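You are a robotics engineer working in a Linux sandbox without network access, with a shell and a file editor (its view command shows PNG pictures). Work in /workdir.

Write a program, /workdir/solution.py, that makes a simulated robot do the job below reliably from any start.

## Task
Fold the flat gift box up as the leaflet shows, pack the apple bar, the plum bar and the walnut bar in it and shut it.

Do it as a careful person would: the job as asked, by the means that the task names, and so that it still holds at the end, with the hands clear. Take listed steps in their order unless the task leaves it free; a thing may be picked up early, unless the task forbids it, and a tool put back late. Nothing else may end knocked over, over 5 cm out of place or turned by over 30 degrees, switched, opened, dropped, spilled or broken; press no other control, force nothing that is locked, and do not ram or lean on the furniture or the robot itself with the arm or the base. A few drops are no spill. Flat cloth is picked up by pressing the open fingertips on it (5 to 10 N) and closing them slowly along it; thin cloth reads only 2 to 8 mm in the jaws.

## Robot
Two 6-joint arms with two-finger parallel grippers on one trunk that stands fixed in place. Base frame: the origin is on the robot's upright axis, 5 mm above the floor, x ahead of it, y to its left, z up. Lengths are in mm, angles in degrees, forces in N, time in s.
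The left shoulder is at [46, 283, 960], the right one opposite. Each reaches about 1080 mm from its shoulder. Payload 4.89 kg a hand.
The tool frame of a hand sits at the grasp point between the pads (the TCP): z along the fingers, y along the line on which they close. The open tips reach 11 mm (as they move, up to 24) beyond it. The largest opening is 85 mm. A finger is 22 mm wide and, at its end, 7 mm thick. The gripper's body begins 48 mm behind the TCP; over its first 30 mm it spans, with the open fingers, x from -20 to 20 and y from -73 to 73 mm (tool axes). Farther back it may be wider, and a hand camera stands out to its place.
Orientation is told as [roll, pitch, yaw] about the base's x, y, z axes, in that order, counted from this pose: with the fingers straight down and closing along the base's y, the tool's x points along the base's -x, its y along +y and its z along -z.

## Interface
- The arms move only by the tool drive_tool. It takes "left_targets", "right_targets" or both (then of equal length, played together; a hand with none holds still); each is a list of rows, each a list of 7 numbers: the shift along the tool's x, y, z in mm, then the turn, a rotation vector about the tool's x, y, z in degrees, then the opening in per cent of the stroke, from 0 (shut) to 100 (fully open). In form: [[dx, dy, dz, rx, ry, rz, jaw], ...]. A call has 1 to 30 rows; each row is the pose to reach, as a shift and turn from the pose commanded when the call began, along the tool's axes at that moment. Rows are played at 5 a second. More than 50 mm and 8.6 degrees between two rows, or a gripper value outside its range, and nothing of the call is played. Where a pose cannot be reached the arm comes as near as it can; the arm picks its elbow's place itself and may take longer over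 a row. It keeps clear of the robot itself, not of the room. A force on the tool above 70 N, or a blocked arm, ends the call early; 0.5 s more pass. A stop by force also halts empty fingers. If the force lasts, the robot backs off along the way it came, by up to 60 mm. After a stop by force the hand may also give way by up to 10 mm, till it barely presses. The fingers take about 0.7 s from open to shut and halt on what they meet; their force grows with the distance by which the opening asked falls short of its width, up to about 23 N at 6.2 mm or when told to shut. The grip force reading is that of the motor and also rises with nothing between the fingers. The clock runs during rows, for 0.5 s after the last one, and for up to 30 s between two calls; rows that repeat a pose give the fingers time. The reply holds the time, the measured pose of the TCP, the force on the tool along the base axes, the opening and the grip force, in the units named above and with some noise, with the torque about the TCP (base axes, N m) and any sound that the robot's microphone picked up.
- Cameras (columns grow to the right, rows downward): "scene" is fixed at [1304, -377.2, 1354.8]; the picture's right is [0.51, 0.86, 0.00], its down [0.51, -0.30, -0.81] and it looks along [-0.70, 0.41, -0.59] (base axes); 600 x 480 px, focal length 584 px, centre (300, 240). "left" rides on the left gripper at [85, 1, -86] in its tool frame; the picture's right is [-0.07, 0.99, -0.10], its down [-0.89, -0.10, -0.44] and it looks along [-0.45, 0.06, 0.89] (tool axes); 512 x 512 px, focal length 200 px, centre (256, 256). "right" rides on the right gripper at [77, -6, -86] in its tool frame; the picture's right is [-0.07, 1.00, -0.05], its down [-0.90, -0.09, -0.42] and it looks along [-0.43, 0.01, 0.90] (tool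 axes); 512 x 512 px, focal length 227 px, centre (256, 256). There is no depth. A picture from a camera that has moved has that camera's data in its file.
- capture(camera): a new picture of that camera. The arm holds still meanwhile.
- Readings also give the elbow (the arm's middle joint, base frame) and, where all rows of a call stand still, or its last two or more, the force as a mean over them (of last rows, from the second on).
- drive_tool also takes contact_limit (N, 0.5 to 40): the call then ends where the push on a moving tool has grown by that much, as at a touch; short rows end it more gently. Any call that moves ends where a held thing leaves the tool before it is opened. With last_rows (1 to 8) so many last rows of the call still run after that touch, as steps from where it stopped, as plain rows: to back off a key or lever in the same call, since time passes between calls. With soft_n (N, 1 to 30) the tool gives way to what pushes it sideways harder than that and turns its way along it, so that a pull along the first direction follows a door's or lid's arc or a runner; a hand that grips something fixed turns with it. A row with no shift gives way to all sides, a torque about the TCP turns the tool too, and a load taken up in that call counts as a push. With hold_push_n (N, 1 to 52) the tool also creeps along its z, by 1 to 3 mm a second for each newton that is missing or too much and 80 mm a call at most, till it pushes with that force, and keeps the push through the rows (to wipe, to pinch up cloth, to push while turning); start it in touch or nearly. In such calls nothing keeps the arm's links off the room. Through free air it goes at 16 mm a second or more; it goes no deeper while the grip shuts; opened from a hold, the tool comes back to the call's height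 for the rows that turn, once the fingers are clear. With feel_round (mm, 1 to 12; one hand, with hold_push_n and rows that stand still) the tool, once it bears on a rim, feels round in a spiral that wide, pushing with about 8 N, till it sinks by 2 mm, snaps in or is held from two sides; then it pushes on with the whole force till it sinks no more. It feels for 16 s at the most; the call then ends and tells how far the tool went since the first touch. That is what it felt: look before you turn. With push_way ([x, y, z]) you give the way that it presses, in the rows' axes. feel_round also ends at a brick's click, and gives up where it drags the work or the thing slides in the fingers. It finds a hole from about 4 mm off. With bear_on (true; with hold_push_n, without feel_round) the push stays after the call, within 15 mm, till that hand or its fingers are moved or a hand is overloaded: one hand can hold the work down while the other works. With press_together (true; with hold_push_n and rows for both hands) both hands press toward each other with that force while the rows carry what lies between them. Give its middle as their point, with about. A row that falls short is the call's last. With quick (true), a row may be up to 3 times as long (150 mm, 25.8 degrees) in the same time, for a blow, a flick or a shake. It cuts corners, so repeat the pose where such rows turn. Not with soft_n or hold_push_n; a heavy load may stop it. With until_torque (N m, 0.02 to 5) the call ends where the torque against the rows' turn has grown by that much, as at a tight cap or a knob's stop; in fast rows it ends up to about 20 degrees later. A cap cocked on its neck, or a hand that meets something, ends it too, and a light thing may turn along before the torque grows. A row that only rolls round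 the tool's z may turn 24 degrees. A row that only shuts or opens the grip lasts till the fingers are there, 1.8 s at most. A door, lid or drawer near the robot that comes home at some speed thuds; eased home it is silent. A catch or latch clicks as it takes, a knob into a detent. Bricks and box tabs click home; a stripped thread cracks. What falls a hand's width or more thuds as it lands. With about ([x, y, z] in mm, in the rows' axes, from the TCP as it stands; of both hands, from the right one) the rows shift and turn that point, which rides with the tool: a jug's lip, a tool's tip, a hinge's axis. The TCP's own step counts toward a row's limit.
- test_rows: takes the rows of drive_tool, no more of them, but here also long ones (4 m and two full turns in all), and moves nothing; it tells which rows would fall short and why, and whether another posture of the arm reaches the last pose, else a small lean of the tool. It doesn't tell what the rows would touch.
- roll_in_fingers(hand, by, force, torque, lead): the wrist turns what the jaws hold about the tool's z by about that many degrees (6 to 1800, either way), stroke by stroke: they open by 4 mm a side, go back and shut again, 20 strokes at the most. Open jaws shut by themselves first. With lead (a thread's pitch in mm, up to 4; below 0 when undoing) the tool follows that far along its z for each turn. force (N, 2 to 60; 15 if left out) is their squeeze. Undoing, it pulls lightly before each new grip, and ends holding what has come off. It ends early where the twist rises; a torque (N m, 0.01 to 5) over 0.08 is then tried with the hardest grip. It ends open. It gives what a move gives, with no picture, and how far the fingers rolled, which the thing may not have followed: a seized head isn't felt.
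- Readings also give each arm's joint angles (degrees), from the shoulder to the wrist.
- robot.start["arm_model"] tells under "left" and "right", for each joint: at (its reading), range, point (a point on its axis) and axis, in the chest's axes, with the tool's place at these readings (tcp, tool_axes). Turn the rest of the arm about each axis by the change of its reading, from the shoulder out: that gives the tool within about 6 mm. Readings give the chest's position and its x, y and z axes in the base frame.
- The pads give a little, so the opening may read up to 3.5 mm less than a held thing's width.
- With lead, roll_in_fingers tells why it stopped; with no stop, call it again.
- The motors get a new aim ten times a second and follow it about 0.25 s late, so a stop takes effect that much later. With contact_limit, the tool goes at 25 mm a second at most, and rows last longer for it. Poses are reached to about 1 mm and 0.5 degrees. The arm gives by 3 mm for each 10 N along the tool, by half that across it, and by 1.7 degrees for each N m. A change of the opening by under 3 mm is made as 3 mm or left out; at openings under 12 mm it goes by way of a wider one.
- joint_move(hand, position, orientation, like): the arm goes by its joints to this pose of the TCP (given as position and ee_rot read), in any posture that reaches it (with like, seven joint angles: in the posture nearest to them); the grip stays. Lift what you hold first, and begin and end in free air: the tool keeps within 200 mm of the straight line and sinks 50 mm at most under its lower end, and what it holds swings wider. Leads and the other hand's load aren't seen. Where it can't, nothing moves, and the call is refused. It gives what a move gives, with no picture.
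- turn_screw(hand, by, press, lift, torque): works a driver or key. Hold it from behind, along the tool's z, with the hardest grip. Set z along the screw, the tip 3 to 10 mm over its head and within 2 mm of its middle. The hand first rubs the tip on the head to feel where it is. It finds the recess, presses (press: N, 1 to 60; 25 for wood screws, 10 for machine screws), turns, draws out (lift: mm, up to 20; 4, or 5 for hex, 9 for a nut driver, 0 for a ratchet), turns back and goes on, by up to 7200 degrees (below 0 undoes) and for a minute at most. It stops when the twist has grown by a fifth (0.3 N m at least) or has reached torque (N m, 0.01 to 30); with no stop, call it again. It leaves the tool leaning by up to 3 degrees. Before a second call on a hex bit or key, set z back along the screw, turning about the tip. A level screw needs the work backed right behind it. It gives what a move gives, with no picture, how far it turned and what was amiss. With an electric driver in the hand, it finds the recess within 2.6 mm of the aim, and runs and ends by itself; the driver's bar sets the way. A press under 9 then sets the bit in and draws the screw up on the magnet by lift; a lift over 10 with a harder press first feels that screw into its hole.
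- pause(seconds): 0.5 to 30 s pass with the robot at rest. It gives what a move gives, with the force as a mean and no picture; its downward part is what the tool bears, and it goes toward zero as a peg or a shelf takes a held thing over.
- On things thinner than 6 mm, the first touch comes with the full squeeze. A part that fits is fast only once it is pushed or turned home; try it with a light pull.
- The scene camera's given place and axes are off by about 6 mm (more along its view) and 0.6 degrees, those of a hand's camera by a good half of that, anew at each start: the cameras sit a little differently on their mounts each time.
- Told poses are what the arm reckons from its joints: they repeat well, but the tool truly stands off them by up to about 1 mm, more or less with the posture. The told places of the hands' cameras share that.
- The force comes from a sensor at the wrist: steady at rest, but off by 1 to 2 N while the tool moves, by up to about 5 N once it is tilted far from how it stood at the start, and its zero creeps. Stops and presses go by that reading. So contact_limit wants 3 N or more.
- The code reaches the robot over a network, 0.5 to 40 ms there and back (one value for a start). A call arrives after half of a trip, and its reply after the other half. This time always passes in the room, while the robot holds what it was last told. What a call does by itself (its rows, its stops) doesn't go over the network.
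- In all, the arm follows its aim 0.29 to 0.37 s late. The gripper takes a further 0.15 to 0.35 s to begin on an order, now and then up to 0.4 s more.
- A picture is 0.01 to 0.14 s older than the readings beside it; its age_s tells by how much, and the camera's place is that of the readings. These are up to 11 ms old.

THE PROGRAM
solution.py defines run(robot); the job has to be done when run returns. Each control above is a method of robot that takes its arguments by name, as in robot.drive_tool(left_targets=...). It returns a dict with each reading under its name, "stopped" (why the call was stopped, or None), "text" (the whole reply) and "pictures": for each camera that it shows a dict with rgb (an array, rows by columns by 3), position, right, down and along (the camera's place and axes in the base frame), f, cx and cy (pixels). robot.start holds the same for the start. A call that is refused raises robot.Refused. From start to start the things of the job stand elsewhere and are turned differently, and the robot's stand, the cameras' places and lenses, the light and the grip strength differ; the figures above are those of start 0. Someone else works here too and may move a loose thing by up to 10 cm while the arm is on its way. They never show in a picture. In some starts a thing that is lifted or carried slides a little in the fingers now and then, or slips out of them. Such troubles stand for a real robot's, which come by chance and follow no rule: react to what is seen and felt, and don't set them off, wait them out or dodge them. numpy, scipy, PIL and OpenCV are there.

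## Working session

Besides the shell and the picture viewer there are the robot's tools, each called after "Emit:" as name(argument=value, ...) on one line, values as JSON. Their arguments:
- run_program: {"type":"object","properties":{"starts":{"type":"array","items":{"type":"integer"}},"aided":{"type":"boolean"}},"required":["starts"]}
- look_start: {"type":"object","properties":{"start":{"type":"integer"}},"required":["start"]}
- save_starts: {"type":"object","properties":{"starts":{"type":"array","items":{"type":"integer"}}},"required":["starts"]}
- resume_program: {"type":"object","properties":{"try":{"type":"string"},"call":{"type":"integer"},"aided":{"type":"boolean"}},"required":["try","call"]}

Start 0 reads:
time_s: 0.0
left_position: [572.4, 233.1, 1053.6]
left_ee_rot: [0.0, 0.0, 0.0]
left_wrist_force: [0.0, 0.0, 0.0]
left_ft_torque: [0.0, 0.0, 0.0]
left_finger_gap: 85.2
left_grasp_force: 0.1
left_joint angles: [5.8, 6.2, 0.0, 96.6, 102.8, 90.0, 5.8]
left_elbow: [104.9, 408.0, 1382.1]
right_position: [604.1, -258.9, 980.4]
right_ee_rot: [0.0, 0.0, 0.0]
right_wrist_force: [0.0, 0.0, 0.0]
right_ft_torque: [0.0, 0.0, 0.0]
right_finger_gap: 85.2
right_grasp_force: 0.0
right_joint angles: [2.8, 12.3, 0.0, 100.7, 113.0, 90.0, 2.8]
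right_elbow: [149.9, -409.0, 1375.2]
chest position: [0.1, 0.0, 960.0]
chest axes: [[1.0, 0.0, 0.0], [0.0, 1.0, 0.0], [0.0, 0.0, 1.0]]
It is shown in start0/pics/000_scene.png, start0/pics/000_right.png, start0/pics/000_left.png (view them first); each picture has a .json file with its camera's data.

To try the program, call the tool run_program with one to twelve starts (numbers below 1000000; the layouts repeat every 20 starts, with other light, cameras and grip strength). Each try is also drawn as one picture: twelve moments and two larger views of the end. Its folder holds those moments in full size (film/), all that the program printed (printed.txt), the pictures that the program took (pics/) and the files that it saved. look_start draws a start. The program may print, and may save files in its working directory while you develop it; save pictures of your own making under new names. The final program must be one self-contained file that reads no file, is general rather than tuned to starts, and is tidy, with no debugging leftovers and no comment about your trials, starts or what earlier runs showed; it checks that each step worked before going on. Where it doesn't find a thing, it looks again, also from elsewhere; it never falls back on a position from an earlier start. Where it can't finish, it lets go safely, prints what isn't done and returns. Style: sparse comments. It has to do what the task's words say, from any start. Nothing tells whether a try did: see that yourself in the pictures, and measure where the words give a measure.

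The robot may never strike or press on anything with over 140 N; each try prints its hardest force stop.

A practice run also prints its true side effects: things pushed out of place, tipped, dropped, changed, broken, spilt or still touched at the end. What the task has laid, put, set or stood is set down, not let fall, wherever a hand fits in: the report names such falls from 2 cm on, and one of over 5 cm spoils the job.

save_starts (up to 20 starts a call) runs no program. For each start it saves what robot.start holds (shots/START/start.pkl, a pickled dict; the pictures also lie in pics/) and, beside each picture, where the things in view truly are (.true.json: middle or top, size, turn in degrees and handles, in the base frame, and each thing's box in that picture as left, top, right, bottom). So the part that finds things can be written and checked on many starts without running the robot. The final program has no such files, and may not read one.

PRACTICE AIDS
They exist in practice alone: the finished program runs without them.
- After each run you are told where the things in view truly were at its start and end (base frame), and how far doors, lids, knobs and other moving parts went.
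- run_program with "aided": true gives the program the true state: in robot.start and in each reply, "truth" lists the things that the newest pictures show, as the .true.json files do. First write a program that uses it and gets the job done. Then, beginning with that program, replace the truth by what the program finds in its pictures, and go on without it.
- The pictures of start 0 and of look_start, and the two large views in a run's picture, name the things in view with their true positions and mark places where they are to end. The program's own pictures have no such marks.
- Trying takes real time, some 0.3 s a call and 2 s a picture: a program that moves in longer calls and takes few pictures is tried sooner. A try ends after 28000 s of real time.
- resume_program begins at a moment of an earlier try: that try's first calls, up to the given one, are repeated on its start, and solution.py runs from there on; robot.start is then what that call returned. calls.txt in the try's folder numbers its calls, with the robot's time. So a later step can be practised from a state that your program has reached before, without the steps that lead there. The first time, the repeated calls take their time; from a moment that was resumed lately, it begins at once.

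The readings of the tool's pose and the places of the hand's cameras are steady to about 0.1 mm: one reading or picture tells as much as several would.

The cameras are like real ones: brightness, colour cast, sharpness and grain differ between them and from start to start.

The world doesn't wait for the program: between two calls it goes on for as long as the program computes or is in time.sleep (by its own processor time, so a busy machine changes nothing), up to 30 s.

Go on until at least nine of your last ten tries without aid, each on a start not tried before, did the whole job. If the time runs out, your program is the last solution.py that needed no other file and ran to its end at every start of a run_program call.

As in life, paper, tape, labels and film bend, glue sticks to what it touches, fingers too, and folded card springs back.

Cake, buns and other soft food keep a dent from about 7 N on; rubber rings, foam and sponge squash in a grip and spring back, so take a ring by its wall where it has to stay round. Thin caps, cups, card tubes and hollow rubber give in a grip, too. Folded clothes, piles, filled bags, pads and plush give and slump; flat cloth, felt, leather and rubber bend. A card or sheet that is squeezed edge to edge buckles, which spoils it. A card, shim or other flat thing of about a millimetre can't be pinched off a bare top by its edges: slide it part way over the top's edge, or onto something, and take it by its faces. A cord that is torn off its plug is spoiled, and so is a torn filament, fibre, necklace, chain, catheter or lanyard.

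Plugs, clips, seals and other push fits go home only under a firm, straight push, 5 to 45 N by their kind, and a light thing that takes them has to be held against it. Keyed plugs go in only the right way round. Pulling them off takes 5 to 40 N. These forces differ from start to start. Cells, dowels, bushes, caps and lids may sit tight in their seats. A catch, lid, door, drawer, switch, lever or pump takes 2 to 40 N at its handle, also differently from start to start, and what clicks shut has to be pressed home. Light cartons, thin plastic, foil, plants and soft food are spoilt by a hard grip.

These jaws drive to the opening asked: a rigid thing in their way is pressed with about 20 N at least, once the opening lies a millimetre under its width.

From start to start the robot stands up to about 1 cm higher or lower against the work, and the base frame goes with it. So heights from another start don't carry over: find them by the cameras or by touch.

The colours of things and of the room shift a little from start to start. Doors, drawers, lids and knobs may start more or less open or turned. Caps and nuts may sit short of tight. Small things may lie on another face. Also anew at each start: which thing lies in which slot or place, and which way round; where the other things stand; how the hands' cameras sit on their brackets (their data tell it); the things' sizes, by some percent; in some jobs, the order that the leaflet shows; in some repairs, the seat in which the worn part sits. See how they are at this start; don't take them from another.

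```bash
cd /workdir && ls -laR . | head -50 && cat start0/pics/*.json
```

```text
.:
total 16
drwxr-xr-x  4 agent agent 4096 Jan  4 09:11 .
drwxr-xr-x 22 root  root  4096 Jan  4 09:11 ..
drwxr-xr-x  2 agent agent 4096 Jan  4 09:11 pics
drwxr-xr-x  3 agent agent 4096 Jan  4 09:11 start0

./pics:
total 8
drwxr-xr-x 2 agent agent 4096 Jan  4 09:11 .
drwxr-xr-x 4 agent agent 4096 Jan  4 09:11 ..

./start0:
total 12
drwxr-xr-x 3 agent agent 4096 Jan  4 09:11 .
drwxr-xr-x 4 agent agent 4096 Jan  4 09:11 ..
drwxr-xr-x 2 agent agent 4096 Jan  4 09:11 pics

./start0/pics:
total 1280
drwxr-xr-x 2 agent agent   4096 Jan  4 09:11 .
drwxr-xr-x 3 agent agent   4096 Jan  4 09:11 ..
-rw-r--r-- 1 agent agent    195 Jan  1  1970 000_left.json
-rw-r--r-- 1 agent agent 356716 Jan  1  1970 000_left.png
-rw-r--r-- 1 agent agent    194 Jan  1  1970 000_right.json
-rw-r--r-- 1 agent agent 433808 Jan  1  1970 000_right.png
-rw-r--r-- 1 agent agent    195 Jan  1  1970 000_scene.json
-rw-r--r-- 1 agent agent 492557 Jan  1  1970 000_scene.png
{"position": [485.9, 234.7, 1139.5], "right": [0.0664, 0.9928, 0.0998], "down": [0.8914, -0.104, 0.4411], "along": [0.4483, 0.0597, -0.8919], "f": 200.4, "cx": 256.0, "cy": 256.0, "age_s": 0.025}{"position": [525.7, -263.2, 1065.5], "right": [0.0751, 0.996, 0.05], "down": [0.9015, -0.0892, 0.4236], "along": [0.4263, 0.0133, -0.9045], "f": 226.8, "cx": 256.0, "cy": 256.0, "age_s": 0.031}{"position": [1304.0, -377.2, 1354.8], "right": [0.508, 0.8613, 0.0], "down": [0.5071, -0.2991, -0.8083], "along": [-0.6962, 0.4107, -0.5887], "f": 584.3, "cx": 300.0, "cy": 240.0, "age_s": 0.03}
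```

View /workdir/start0/pics/000_scene.png

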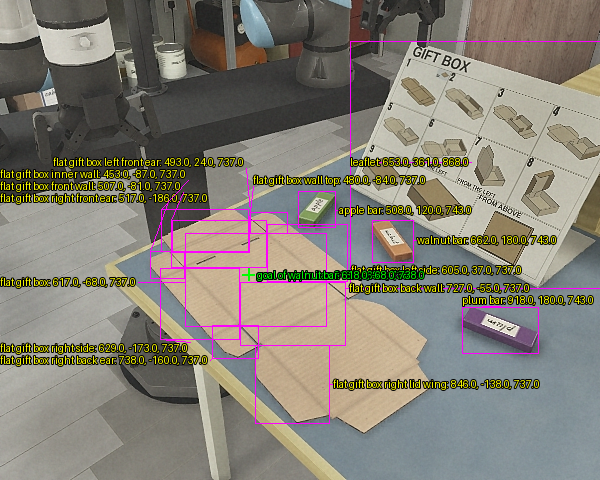

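View /workdir/start0/pics/000_right.png

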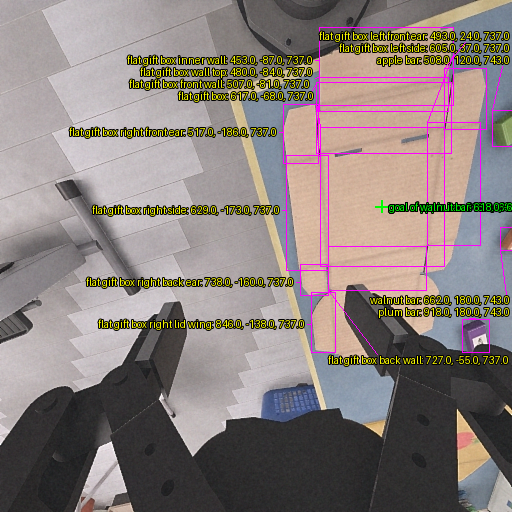

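View /workdir/start0/pics/000_left.png

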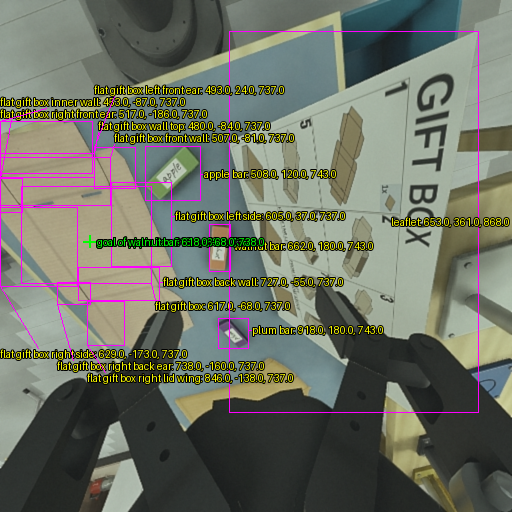

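Emit:
save_starts(starts=[0,1,2,3,4,5,6,7,8,9,10,11,12,13,14,15,16,17,18,19])

```text
shots/0: start.pkl, pics/000_scene.true.json, pics/000_right.true.json, pics/000_left.true.json
shots/1: start.pkl, pics/000_scene.true.json, pics/000_right.true.json, pics/000_left.true.json
shots/2: start.pkl, pics/000_scene.true.json, pics/000_right.true.json, pics/000_left.true.json
shots/3: start.pkl, pics/000_scene.true.json, pics/000_right.true.json, pics/000_left.true.json
shots/4: start.pkl, pics/000_scene.true.json, pics/000_right.true.json, pics/000_left.true.json
shots/5: start.pkl, pics/000_scene.true.json, pics/000_right.true.json, pics/000_left.true.json
shots/6: start.pkl, pics/000_scene.true.json, pics/000_right.true.json, pics/000_left.true.json
shots/7: start.pkl, pics/000_scene.true.json, pics/000_right.true.json, pics/000_left.true.json
shots/8: start.pkl, pics/000_scene.true.json, pics/000_right.true.json, pics/000_left.true.json
shots/9: start.pkl, pics/000_scene.true.json, pics/000_right.true.json, pics/000_left.true.json
shots/10: start.pkl, pics/000_scene.true.json, pics/000_right.true.json, pics/000_left.true.json
shots/11: start.pkl, pics/000_scene.true.json, pics/000_right.true.json, pics/000_left.true.json
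shots/12: start.pkl, pics/000_scene.true.json, pics/000_right.true.json, pics/000_left.true.json
shots/13: start.pkl, pics/000_scene.true.json, pics/000_right.true.json, pics/000_left.true.json
shots/14: start.pkl, pics/000_scene.true.json, pics/000_right.true.json, pics/000_left.true.json
shots/15: start.pkl, pics/000_scene.true.json, pics/000_right.true.json, pics/000_left.true.json
shots/16: start.pkl, pics/000_scene.true.json, pics/000_right.true.json, pics/000_left.true.json
shots/17: start.pkl, pics/000_scene.true.json, pics/000_right.true.json, pics/000_left.true.json
shots/18: start.pkl, pics/000_scene.true.json, pics/000_right.true.json, pics/000_left.true.json
shots/19: start.pkl, pics/000_scene.true.json, pics/000_right.true.json, pics/000_left.true.json
```

```bash
cd /workdir && ls shots/0 shots/0/pics && cat shots/0/pics/000_scene.true.json | python3 -c "
import json,sys
d=json.load(sys.stdin)
for t in (d if isinstance(d,list) else d.items()): print(t)
"; python3 -c "
import pickle
d=pickle.load(open('shots/0/start.pkl','rb'))
for k,v in d.items():
    if k!='pictures': print(k, v)
print({k:list(v.keys()) for k,v in d['pictures'].items()})
"; nproc; free -g; python3 -c "import cv2, scipy, numpy; print(cv2.__version__, scipy.__version__, numpy.__version__)"; pip list 2>/dev/null
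```

```text
shots/0:
pics
start.pkl

shots/0/pics:
000_left.json
000_left.png
000_left.true.json
000_right.json
000_right.png
000_right.true.json
000_scene.json
000_scene.png
000_scene.true.json
('time_s', 0.0)
('things', [{'name': 'flat gift box', 'centre': [617.0, -68.0, 737.0], 'size': [163.0, 173.0, 3.0], 'yaw': -83.0, 'tilt': 0, 'foot_top_z': [735.0, 738.0], 'box': [185, 233, 326, 326]}, {'name': 'apple bar', 'centre': [508.0, 120.0, 743.0], 'size': [102.0, 35.0, 16.0], 'yaw': 124.0, 'tilt': 0, 'foot_top_z': [735.0, 751.0], 'box': [298, 191, 335, 227]}, {'name': 'flat gift box inside', 'top': [618.0, -68.0, 738.0], 'size': [136.0, 136.0], 'yaw': -83.0}, {'name': 'plum bar', 'centre': [918.0, 180.0, 743.0], 'size': [102.0, 35.0, 16.0], 'yaw': -153.0, 'tilt': 0, 'foot_top_z': [735.0, 751.0], 'box': [462, 307, 538, 353]}, {'name': 'walnut bar', 'centre': [662.0, 180.0, 743.0], 'size': [102.0, 35.0, 16.0], 'yaw': -14.0, 'tilt': 0, 'foot_top_z': [735.0, 751.0], 'box': [372, 220, 413, 262]}, {'name': 'flat gift box right side', 'centre': [629.0, -173.0, 737.0], 'moves': 'turns', 'axis': [-0.99, -0.11, 0.0], 'pivot': [626.0, -149.0, 737.0], 'now': 0.0, 'shut_open': [90.0, 0.0], 'box': [160, 268, 239, 339]}, {'name': 'flat gift box right front ear', 'centre': [517.0, -186.0, 737.0], 'handles': [[494.0, -184.0, 737.0]], 'moves': 'turns', 'axis': [-0.11, 0.99, 0.0], 'pivot': [546.0, -183.0, 737.0], 'now': -0.0, 'shut_open': [90.0, 0.0], 'box': [150, 251, 184, 278]}, {'name': 'leaflet', 'centre': [653.0, 361.0, 868.0], 'size': [420.0, 193.0, 265.0], 'yaw': 11.0, 'tilt': 0, 'foot_top_z': [735.0, 1001.0], 'box': [350, 41, 600, 288]}, {'name': 'flat gift box right back ear', 'centre': [738.0, -160.0, 737.0], 'handles': [[758.0, -154.0, 737.0]], 'moves': 'turns', 'axis': [0.11, -0.99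, 0.0], 'pivot': [712.0, -164.0, 737.0], 'now': 0.0, 'shut_open': [90.0, 0.0], 'box': [212, 325, 258, 358]}, {'name': 'flat gift box front wall', 'centre': [507.0, -81.0, 737.0], 'moves': 'turns', 'axis': [-0.11, 0.99, 0.0], 'pivot': [531.0, -78.0, 737.0], 'now': -0.0, 'shut_open': [90.0, 0.0], 'box': [171, 220, 266, 267]}, {'name': 'flat gift box wall top', 'centre': [480.0, -84.0, 737.0], 'moves': 'turns', 'axis': [-0.11, 0.99, 0.0], 'pivot': [483.0, -83.0, 737.0], 'now': -0.0, 'shut_open': [90.0, 0.0], 'box': [172, 220, 249, 252]}, {'name': 'flat gift box inner wall', 'centre': [453.0, -87.0, 737.0], 'handles': [[437.0, -89.0, 737.0]], 'moves': 'turns', 'axis': [-0.11, 0.99, 0.0], 'pivot': [476.0, -84.0, 737.0], 'now': 0.0, 'shut_open': [90.0, 0.0], 'box': [161, 209, 248, 251]}, {'name': 'flat gift box back wall', 'centre': [727.0, -55.0, 737.0], 'moves': 'turns', 'axis': [0.11, -0.99, 0.0], 'pivot': [703.0, -58.0, 737.0], 'now': -0.0, 'shut_open': [90.0, 0.0], 'box': [240, 282, 345, 345]}, {'name': 'flat gift box right lid wing', 'centre': [846.0, -138.0, 737.0], 'handles': [[858.0, -150.0, 737.0]], 'moves': 'turns', 'axis': [-0.99, -0.11, 0.0], 'pivot': [841.0, -120.0, 737.0], 'now': 0.0, 'shut_open': [90.0, 0.0], 'box': [255, 345, 329, 423]}, {'name': 'flat gift box left side', 'centre': [605.0, 37.0, 737.0], 'moves': 'turns', 'axis': [0.99, 0.11, 0.0], 'pivot': [607.0, 13.0, 737.0], 'now': 0.0, 'shut_open': [90.0, 0.0], 'box': [267, 224, 347, 281]}, {'name': 'flat gift box left front ear', 'centre': [493.0, 24.0, 737.0], 'handles': [[472.0, 12.0, 737.0]], 'moves': 'turns', 'axis': [-0.11, 0.99, 0.0], 'pivot': [522.0, 28.0, 737.0], 'now': -0.0, 'shut_open': [90.0, 0.0], 'box': [250, 212, 287, 233]}])
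stopped None
text time_s: 0.0
left_position: [572.4, 233.1, 1053.6]
left_ee_rot: [0.0, 0.0, 0.0]
left_wrist_force: [0.0, 0.0, 0.0]
left_ft_torque: [0.0, 0.0, 0.0]
left_finger_gap: 85.2
left_grasp_force: 0.1
left_joint angles: [5.8, 6.2, 0.0, 96.6, 102.8, 90.0, 5.8]
left_elbow: [104.9, 408.0, 1382.1]
right_position: [604.1, -258.9, 980.4]
right_ee_rot: [0.0, 0.0, 0.0]
right_wrist_force: [0.0, 0.0, 0.0]
right_ft_torque: [0.0, 0.0, 0.0]
right_finger_gap: 85.2
right_grasp_force: 0.0
right_joint angles: [2.8, 12.3, 0.0, 100.7, 113.0, 90.0, 2.8]
right_elbow: [149.9, -409.0, 1375.2]
chest position: [0.1, 0.0, 960.0]
chest axes: [[1.0, 0.0, 0.0], [0.0, 1.0, 0.0], [0.0, 0.0, 1.0]]
time_s 0.0
left_position [572.4, 233.1, 1053.6]
left_ee_rot [0.0, 0.0, 0.0]
left_wrist_force [0.0, 0.0, 0.0]
left_ft_torque [0.0, 0.0, 0.0]
left_finger_gap 85.2
left_grasp_force 0.1
left_joint angles [5.8, 6.2, 0.0, 96.6, 102.8, 90.0, 5.8]
left_elbow [104.9, 408.0, 1382.1]
right_position [604.1, -258.9, 980.4]
right_ee_rot [0.0, 0.0, 0.0]
right_wrist_force [0.0, 0.0, 0.0]
right_ft_torque [0.0, 0.0, 0.0]
right_finger_gap 85.2
right_grasp_force 0.0
right_joint angles [2.8, 12.3, 0.0, 100.7, 113.0, 90.0, 2.8]
right_elbow [149.9, -409.0, 1375.2]
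chest position [0.1, 0.0, 960.0]
chest axes [[1.0, 0.0, 0.0], [0.0, 1.0, 0.0], [0.0, 0.0, 1.0]]
arm_model {'left': {'at': [5.84, 6.23, 0.0, 96.58, 102.82, 90.05, 5.81], 'range': [[-170.0, 170.0], [-95.0, 112.0], [0.0, 0.0], [2.0, 164.0], [-66.0, 273.0], [-170.0, 170.0], [-175.0, 175.0]], 'point': [[60.0, 420.0, 0.0], [46.0, 282.7, 0.0], [46.0, 282.7, 0.0], [105.2, 408.3, 422.5], [485.4, 369.5, 335.6], [472.5, 243.1, 335.6], [572.0, 233.0, 235.6]], 'axis': [[0.0, 0.0, -1.0], [0.1017, 0.9948, 0.0], [0.0, 0.0, 0.0], [0.1017, 0.9948, 0.0], [-0.1017, -0.9948, 0.0], [0.9948, -0.1017, 0.0003], [-0.0003, -0.0008, 1.0]], 'slides': [False, False, False, False, False, False, False], 'tcp': [572.1, 233.2, 93.6], 'tool_axes': [[-1.0, 0.0005, -0.0003], [0.0005, 1.0, 0.0008], [0.0003, 0.0008, -1.0]]}, 'right': {'at': [2.84, 12.27, 0.0, 100.69, 112.98, 90.02, 2.84], 'range': [[-170.0, 170.0], [-95.0, 112.0], [0.0, 0.0], [2.0, 164.0], [-66.0, 273.0], [-170.0, 170.0], [-175.0, 175.0]], 'point': [[60.0, -420.0, 0.0], [53.2, -282.2, 0.0], [53.2, -282.2, 0.0], [149.9, -408.5, 415.3], [510.4, -390.6, 262.4], [504.1, -263.8, 262.4], [604.0, -258.9, 162.4]], 'axis': [[0.0, 0.0, 1.0], [-0.0496, 0.9988, 0.0], [0.0, 0.0, 0.0], [-0.0496, 0.9988, 0.0], [0.0496, -0.9988, 0.0], [-0.9988, -0.0496, -0.0004], [0.0004, -0.0003, -1.0]], 'slides': [False, False, False, False, False, False, False], 'tcp': [604.0, -258.9, 20.4], 'tool_axes': [[-1.0, -0.0001, -0.0004], [-0.0001, 1.0, -0.0003], [0.0004, -0.0003, -1.0]]}}
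{'scene': ['position', 'right', 'down', 'along', 'f', 'cx', 'cy', 'age_s', 'rgb'], 'right': ['position', 'right', 'down', 'along', 'f', 'cx', 'cy', 'age_s', 'rgb'], 'left': ['position', 'right', 'down', 'along', 'f', 'cx', 'cy', 'age_s', 'rgb']}
2
               total        used        free      shared  buff/cache   available
Mem:               3           0           3           0           0           3
Swap:              0           0           0
4.12.0 1.16.1 2.3.5
```

```bash
cd /workdir && python3 -c "
from PIL import Image
ims=[Image.open(f'shots/{i}/pics/000_scene.png') for i in range(20)]
for k in range(2):
    W=Image.new('RGB',(1800,1920))
    for j in range(10): W.paste(ims[k*10+j],((j%3)*600,(j//3)*480))
    W.save(f'/tmp/m{k}.png')
ims[0].resize((1500,1200),Image.LANCZOS).save('/tmp/s0.png')
"
python3 - <<'E'
import json
for i in range(20):
    T={}
    for c in ['scene','left','right']:
        for t in json.load(open(f'/workdir/shots/{i}/pics/000_{c}.true.json'))['things']: T[t['name']]=t
    s=f'{i}: '
    for n in T:
        t=T[n]
        if 'moves' in t: continue
        s+=f"{n.replace('flat gift ','')} {t.get('centre',t.get('top'))} {t['size']} {t['yaw']}; "
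    print(s.replace('.0',''))
E
```

```text
0: box [617, -68, 737] [163, 173, 3] -83; apple bar [508, 120, 743] [102, 35, 16] 124; box inside [618, -68, 738] [136, 136] -83; plum bar [918, 180, 743] [102, 35, 16] -153; walnut bar [662, 180, 743] [102, 35, 16] -14; leaflet [653, 361, 868] [420, 193, 265] 11; 
1: box [708, -16, 749] [163, 173, 3] -73; apple bar [531, 221, 757] [106, 36, 18] 157; box inside [710, -16, 751] [136, 136] -73; plum bar [721, 227, 757] [106, 36, 18] -8; walnut bar [433, 154, 757] [106, 36, 18] -158; leaflet [575, 405, 881] [420, 193, 265] 8; 
2: box [625, -230, 751] [163, 173, 3] 85; apple bar [457, -8, 759] [99, 34, 18] 15; box inside [623, -229, 753] [136, 136] 85; plum bar [604, -49, 759] [99, 34, 18] -26; walnut bar [853, -88, 759] [99, 34, 18] -36; leaflet [658, 130, 882] [420, 193, 265] -14; 
3: box [510, -74, 742] [163, 173, 3] -153; apple bar [639, 59, 749] [106, 36, 17] 119; box inside [511, -76, 744] [136, 136] -153; plum bar [526, 163, 749] [106, 36, 17] 148; walnut bar [720, -5, 749] [106, 36, 17] -109; leaflet [709, 237, 874] [420, 193, 265] -27; 
4: box [680, -235, 746] [163, 173, 3] -89; apple bar [536, -10, 754] [108, 37, 18] 57; box inside [682, -235, 748] [136, 136] -89; plum bar [915, -20, 754] [108, 37, 18] 91; walnut bar [814, -30, 754] [108, 37, 18] 76; leaflet [654, 181, 878] [420, 193, 265] -14; 
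5: box [480, -259, 747] [163, 173, 3] -80; apple bar [624, -68, 754] [100, 34, 17] -10; box inside [482, -259, 749] [136, 136] -80; plum bar [366, 36, 754] [100, 34, 17] -46; walnut bar [751, -66, 754] [100, 34, 17] 123; leaflet [630, 150, 878] [420, 193, 265] -8; 
6: box [668, -134, 737] [163, 173, 3] 68; apple bar [897, -22, 744] [104, 35, 18] -99; box inside [666, -133, 738] [136, 136] 68; plum bar [528, 188, 744] [104, 35, 18] -37; walnut bar [678, 126, 744] [104, 35, 18] -175; leaflet [793, 275, 868] [420, 193, 265] -32; 
7: box [564, -34, 741] [163, 173, 3] -103; apple bar [587, 174, 748] [103, 35, 16] 2; box inside [566, -34, 742] [136, 136] -103; plum bar [746, 202, 748] [103, 35, 16] -117; walnut bar [494, 213, 748] [103, 35, 16] 25; leaflet [554, 384, 872] [420, 193, 265] 13; 
8: box [423, -217, 748] [163, 173, 3] -105; apple bar [453, 5, 756] [93, 32, 18] 150; box inside [425, -218, 750] [136, 136] -105; plum bar [786, -59, 756] [93, 32, 18] 142; walnut bar [618, -29, 756] [93, 32, 18] -169; leaflet [599, 164, 879] [420, 193, 265] -16; 
9: box [658, -171, 743] [163, 173, 3] -89; apple bar [549, 22, 750] [105, 36, 16] -61; box inside [660, -171, 745] [136, 136] -89; plum bar [652, 35, 750] [105, 36, 16] 92; walnut bar [883, 18, 750] [105, 36, 16] -104; leaflet [701, 211, 874] [420, 193, 265] -2; 
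10: box [672, -142, 737] [163, 173, 3] -50; apple bar [774, 172, 744] [104, 35, 17] -2; box inside [673, -141, 739] [136, 136] -50; plum bar [671, 85, 744] [104, 35, 17] 11; walnut bar [463, 65, 744] [104, 35, 17] -169; leaflet [612, 298, 869] [420, 193, 265] 11; 
11: box [548, -312, 738] [163, 173, 3] -100; apple bar [699, -55, 745] [103, 35, 16] -141; box inside [549, -313, 740] [136, 136] -100; plum bar [512, -19, 745] [103, 35, 16] 166; walnut bar [909, -127, 745] [103, 35, 16] 55; leaflet [672, 117, 869] [420, 193, 265] -8; 
12: box [610, -245, 744] [163, 173, 3] -109; apple bar [818, -75, 751] [99, 34, 17] -115; box inside [612, -246, 746] [136, 136] -109; plum bar [682, -20, 751] [99, 34, 17] 2; walnut bar [483, -17, 751] [99, 34, 17] 86; leaflet [709, 132, 875] [420, 193, 265] -6; 
13: box [523, -177, 744] [163, 173, 3] -133; apple bar [694, -9, 752] [100, 34, 18] 8; box inside [524, -179, 745] [136, 136] -133; plum bar [499, 58, 752] [100, 34, 18] -92; walnut bar [612, 71, 752] [100, 34, 18] -12; leaflet [642, 228, 875] [420, 193, 265] -9; 
14: box [625, -200, 740] [163, 173, 3] -104; apple bar [549, 32, 747] [95, 32, 18] 62; box inside [626, -200, 741] [136, 136] -104; plum bar [780, 20, 747] [95, 32, 18] -31; walnut bar [665, 4, 747] [95, 32, 18] -160; leaflet [775, 190, 871] [420, 193, 265] -6; 
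15: box [377, -64, 739] [163, 173, 3] -73; apple bar [514, 144, 746] [96, 33, 18] -164; box inside [379, -64, 740] [136, 136] -73; plum bar [781, 73, 746] [96, 33, 18] 79; walnut bar [628, 162, 746] [96, 33, 18] -177; leaflet [511, 327, 870] [420, 193, 265] 1; 
16: box [671, -94, 740] [163, 173, 3] -89; apple bar [466, 148, 746] [107, 36, 16] -8; box inside [673, -94, 741] [136, 136] -89; plum bar [623, 125, 746] [107, 36, 16] 125; walnut bar [768, 143, 746] [107, 36, 16] -78; leaflet [638, 310, 871] [420, 193, 265] 5; 
17: box [638, -97, 732] [163, 173, 3] -99; apple bar [474, 144, 740] [103, 35, 18] -79; box inside [640, -97, 734] [136, 136] -99; plum bar [781, 149, 740] [103, 35, 18] -137; walnut bar [606, 123, 740] [103, 35, 18] 168; leaflet [685, 331, 864] [420, 193, 265] -2; 
18: box [548, -170, 740] [163, 173, 3] -105; apple bar [569, 24, 748] [107, 37, 18] -90; box inside [550, -171, 742] [136, 136] -105; plum bar [818, -31, 748] [107, 37, 18] 1; walnut bar [436, 95, 748] [107, 37, 18] 164; leaflet [690, 184, 872] [420, 193, 265] -12; 
19: box [658, 47, 747] [163, 173, 3] -93; apple bar [444, 226, 755] [101, 34, 17] -5; box inside [659, 46, 749] [136, 136] -93; plum bar [606, 258, 755] [101, 34, 17] 56; walnut bar [835, 303, 755] [101, 34, 17] -179; leaflet [605, 422, 879] [420, 193, 265] 12; 
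```

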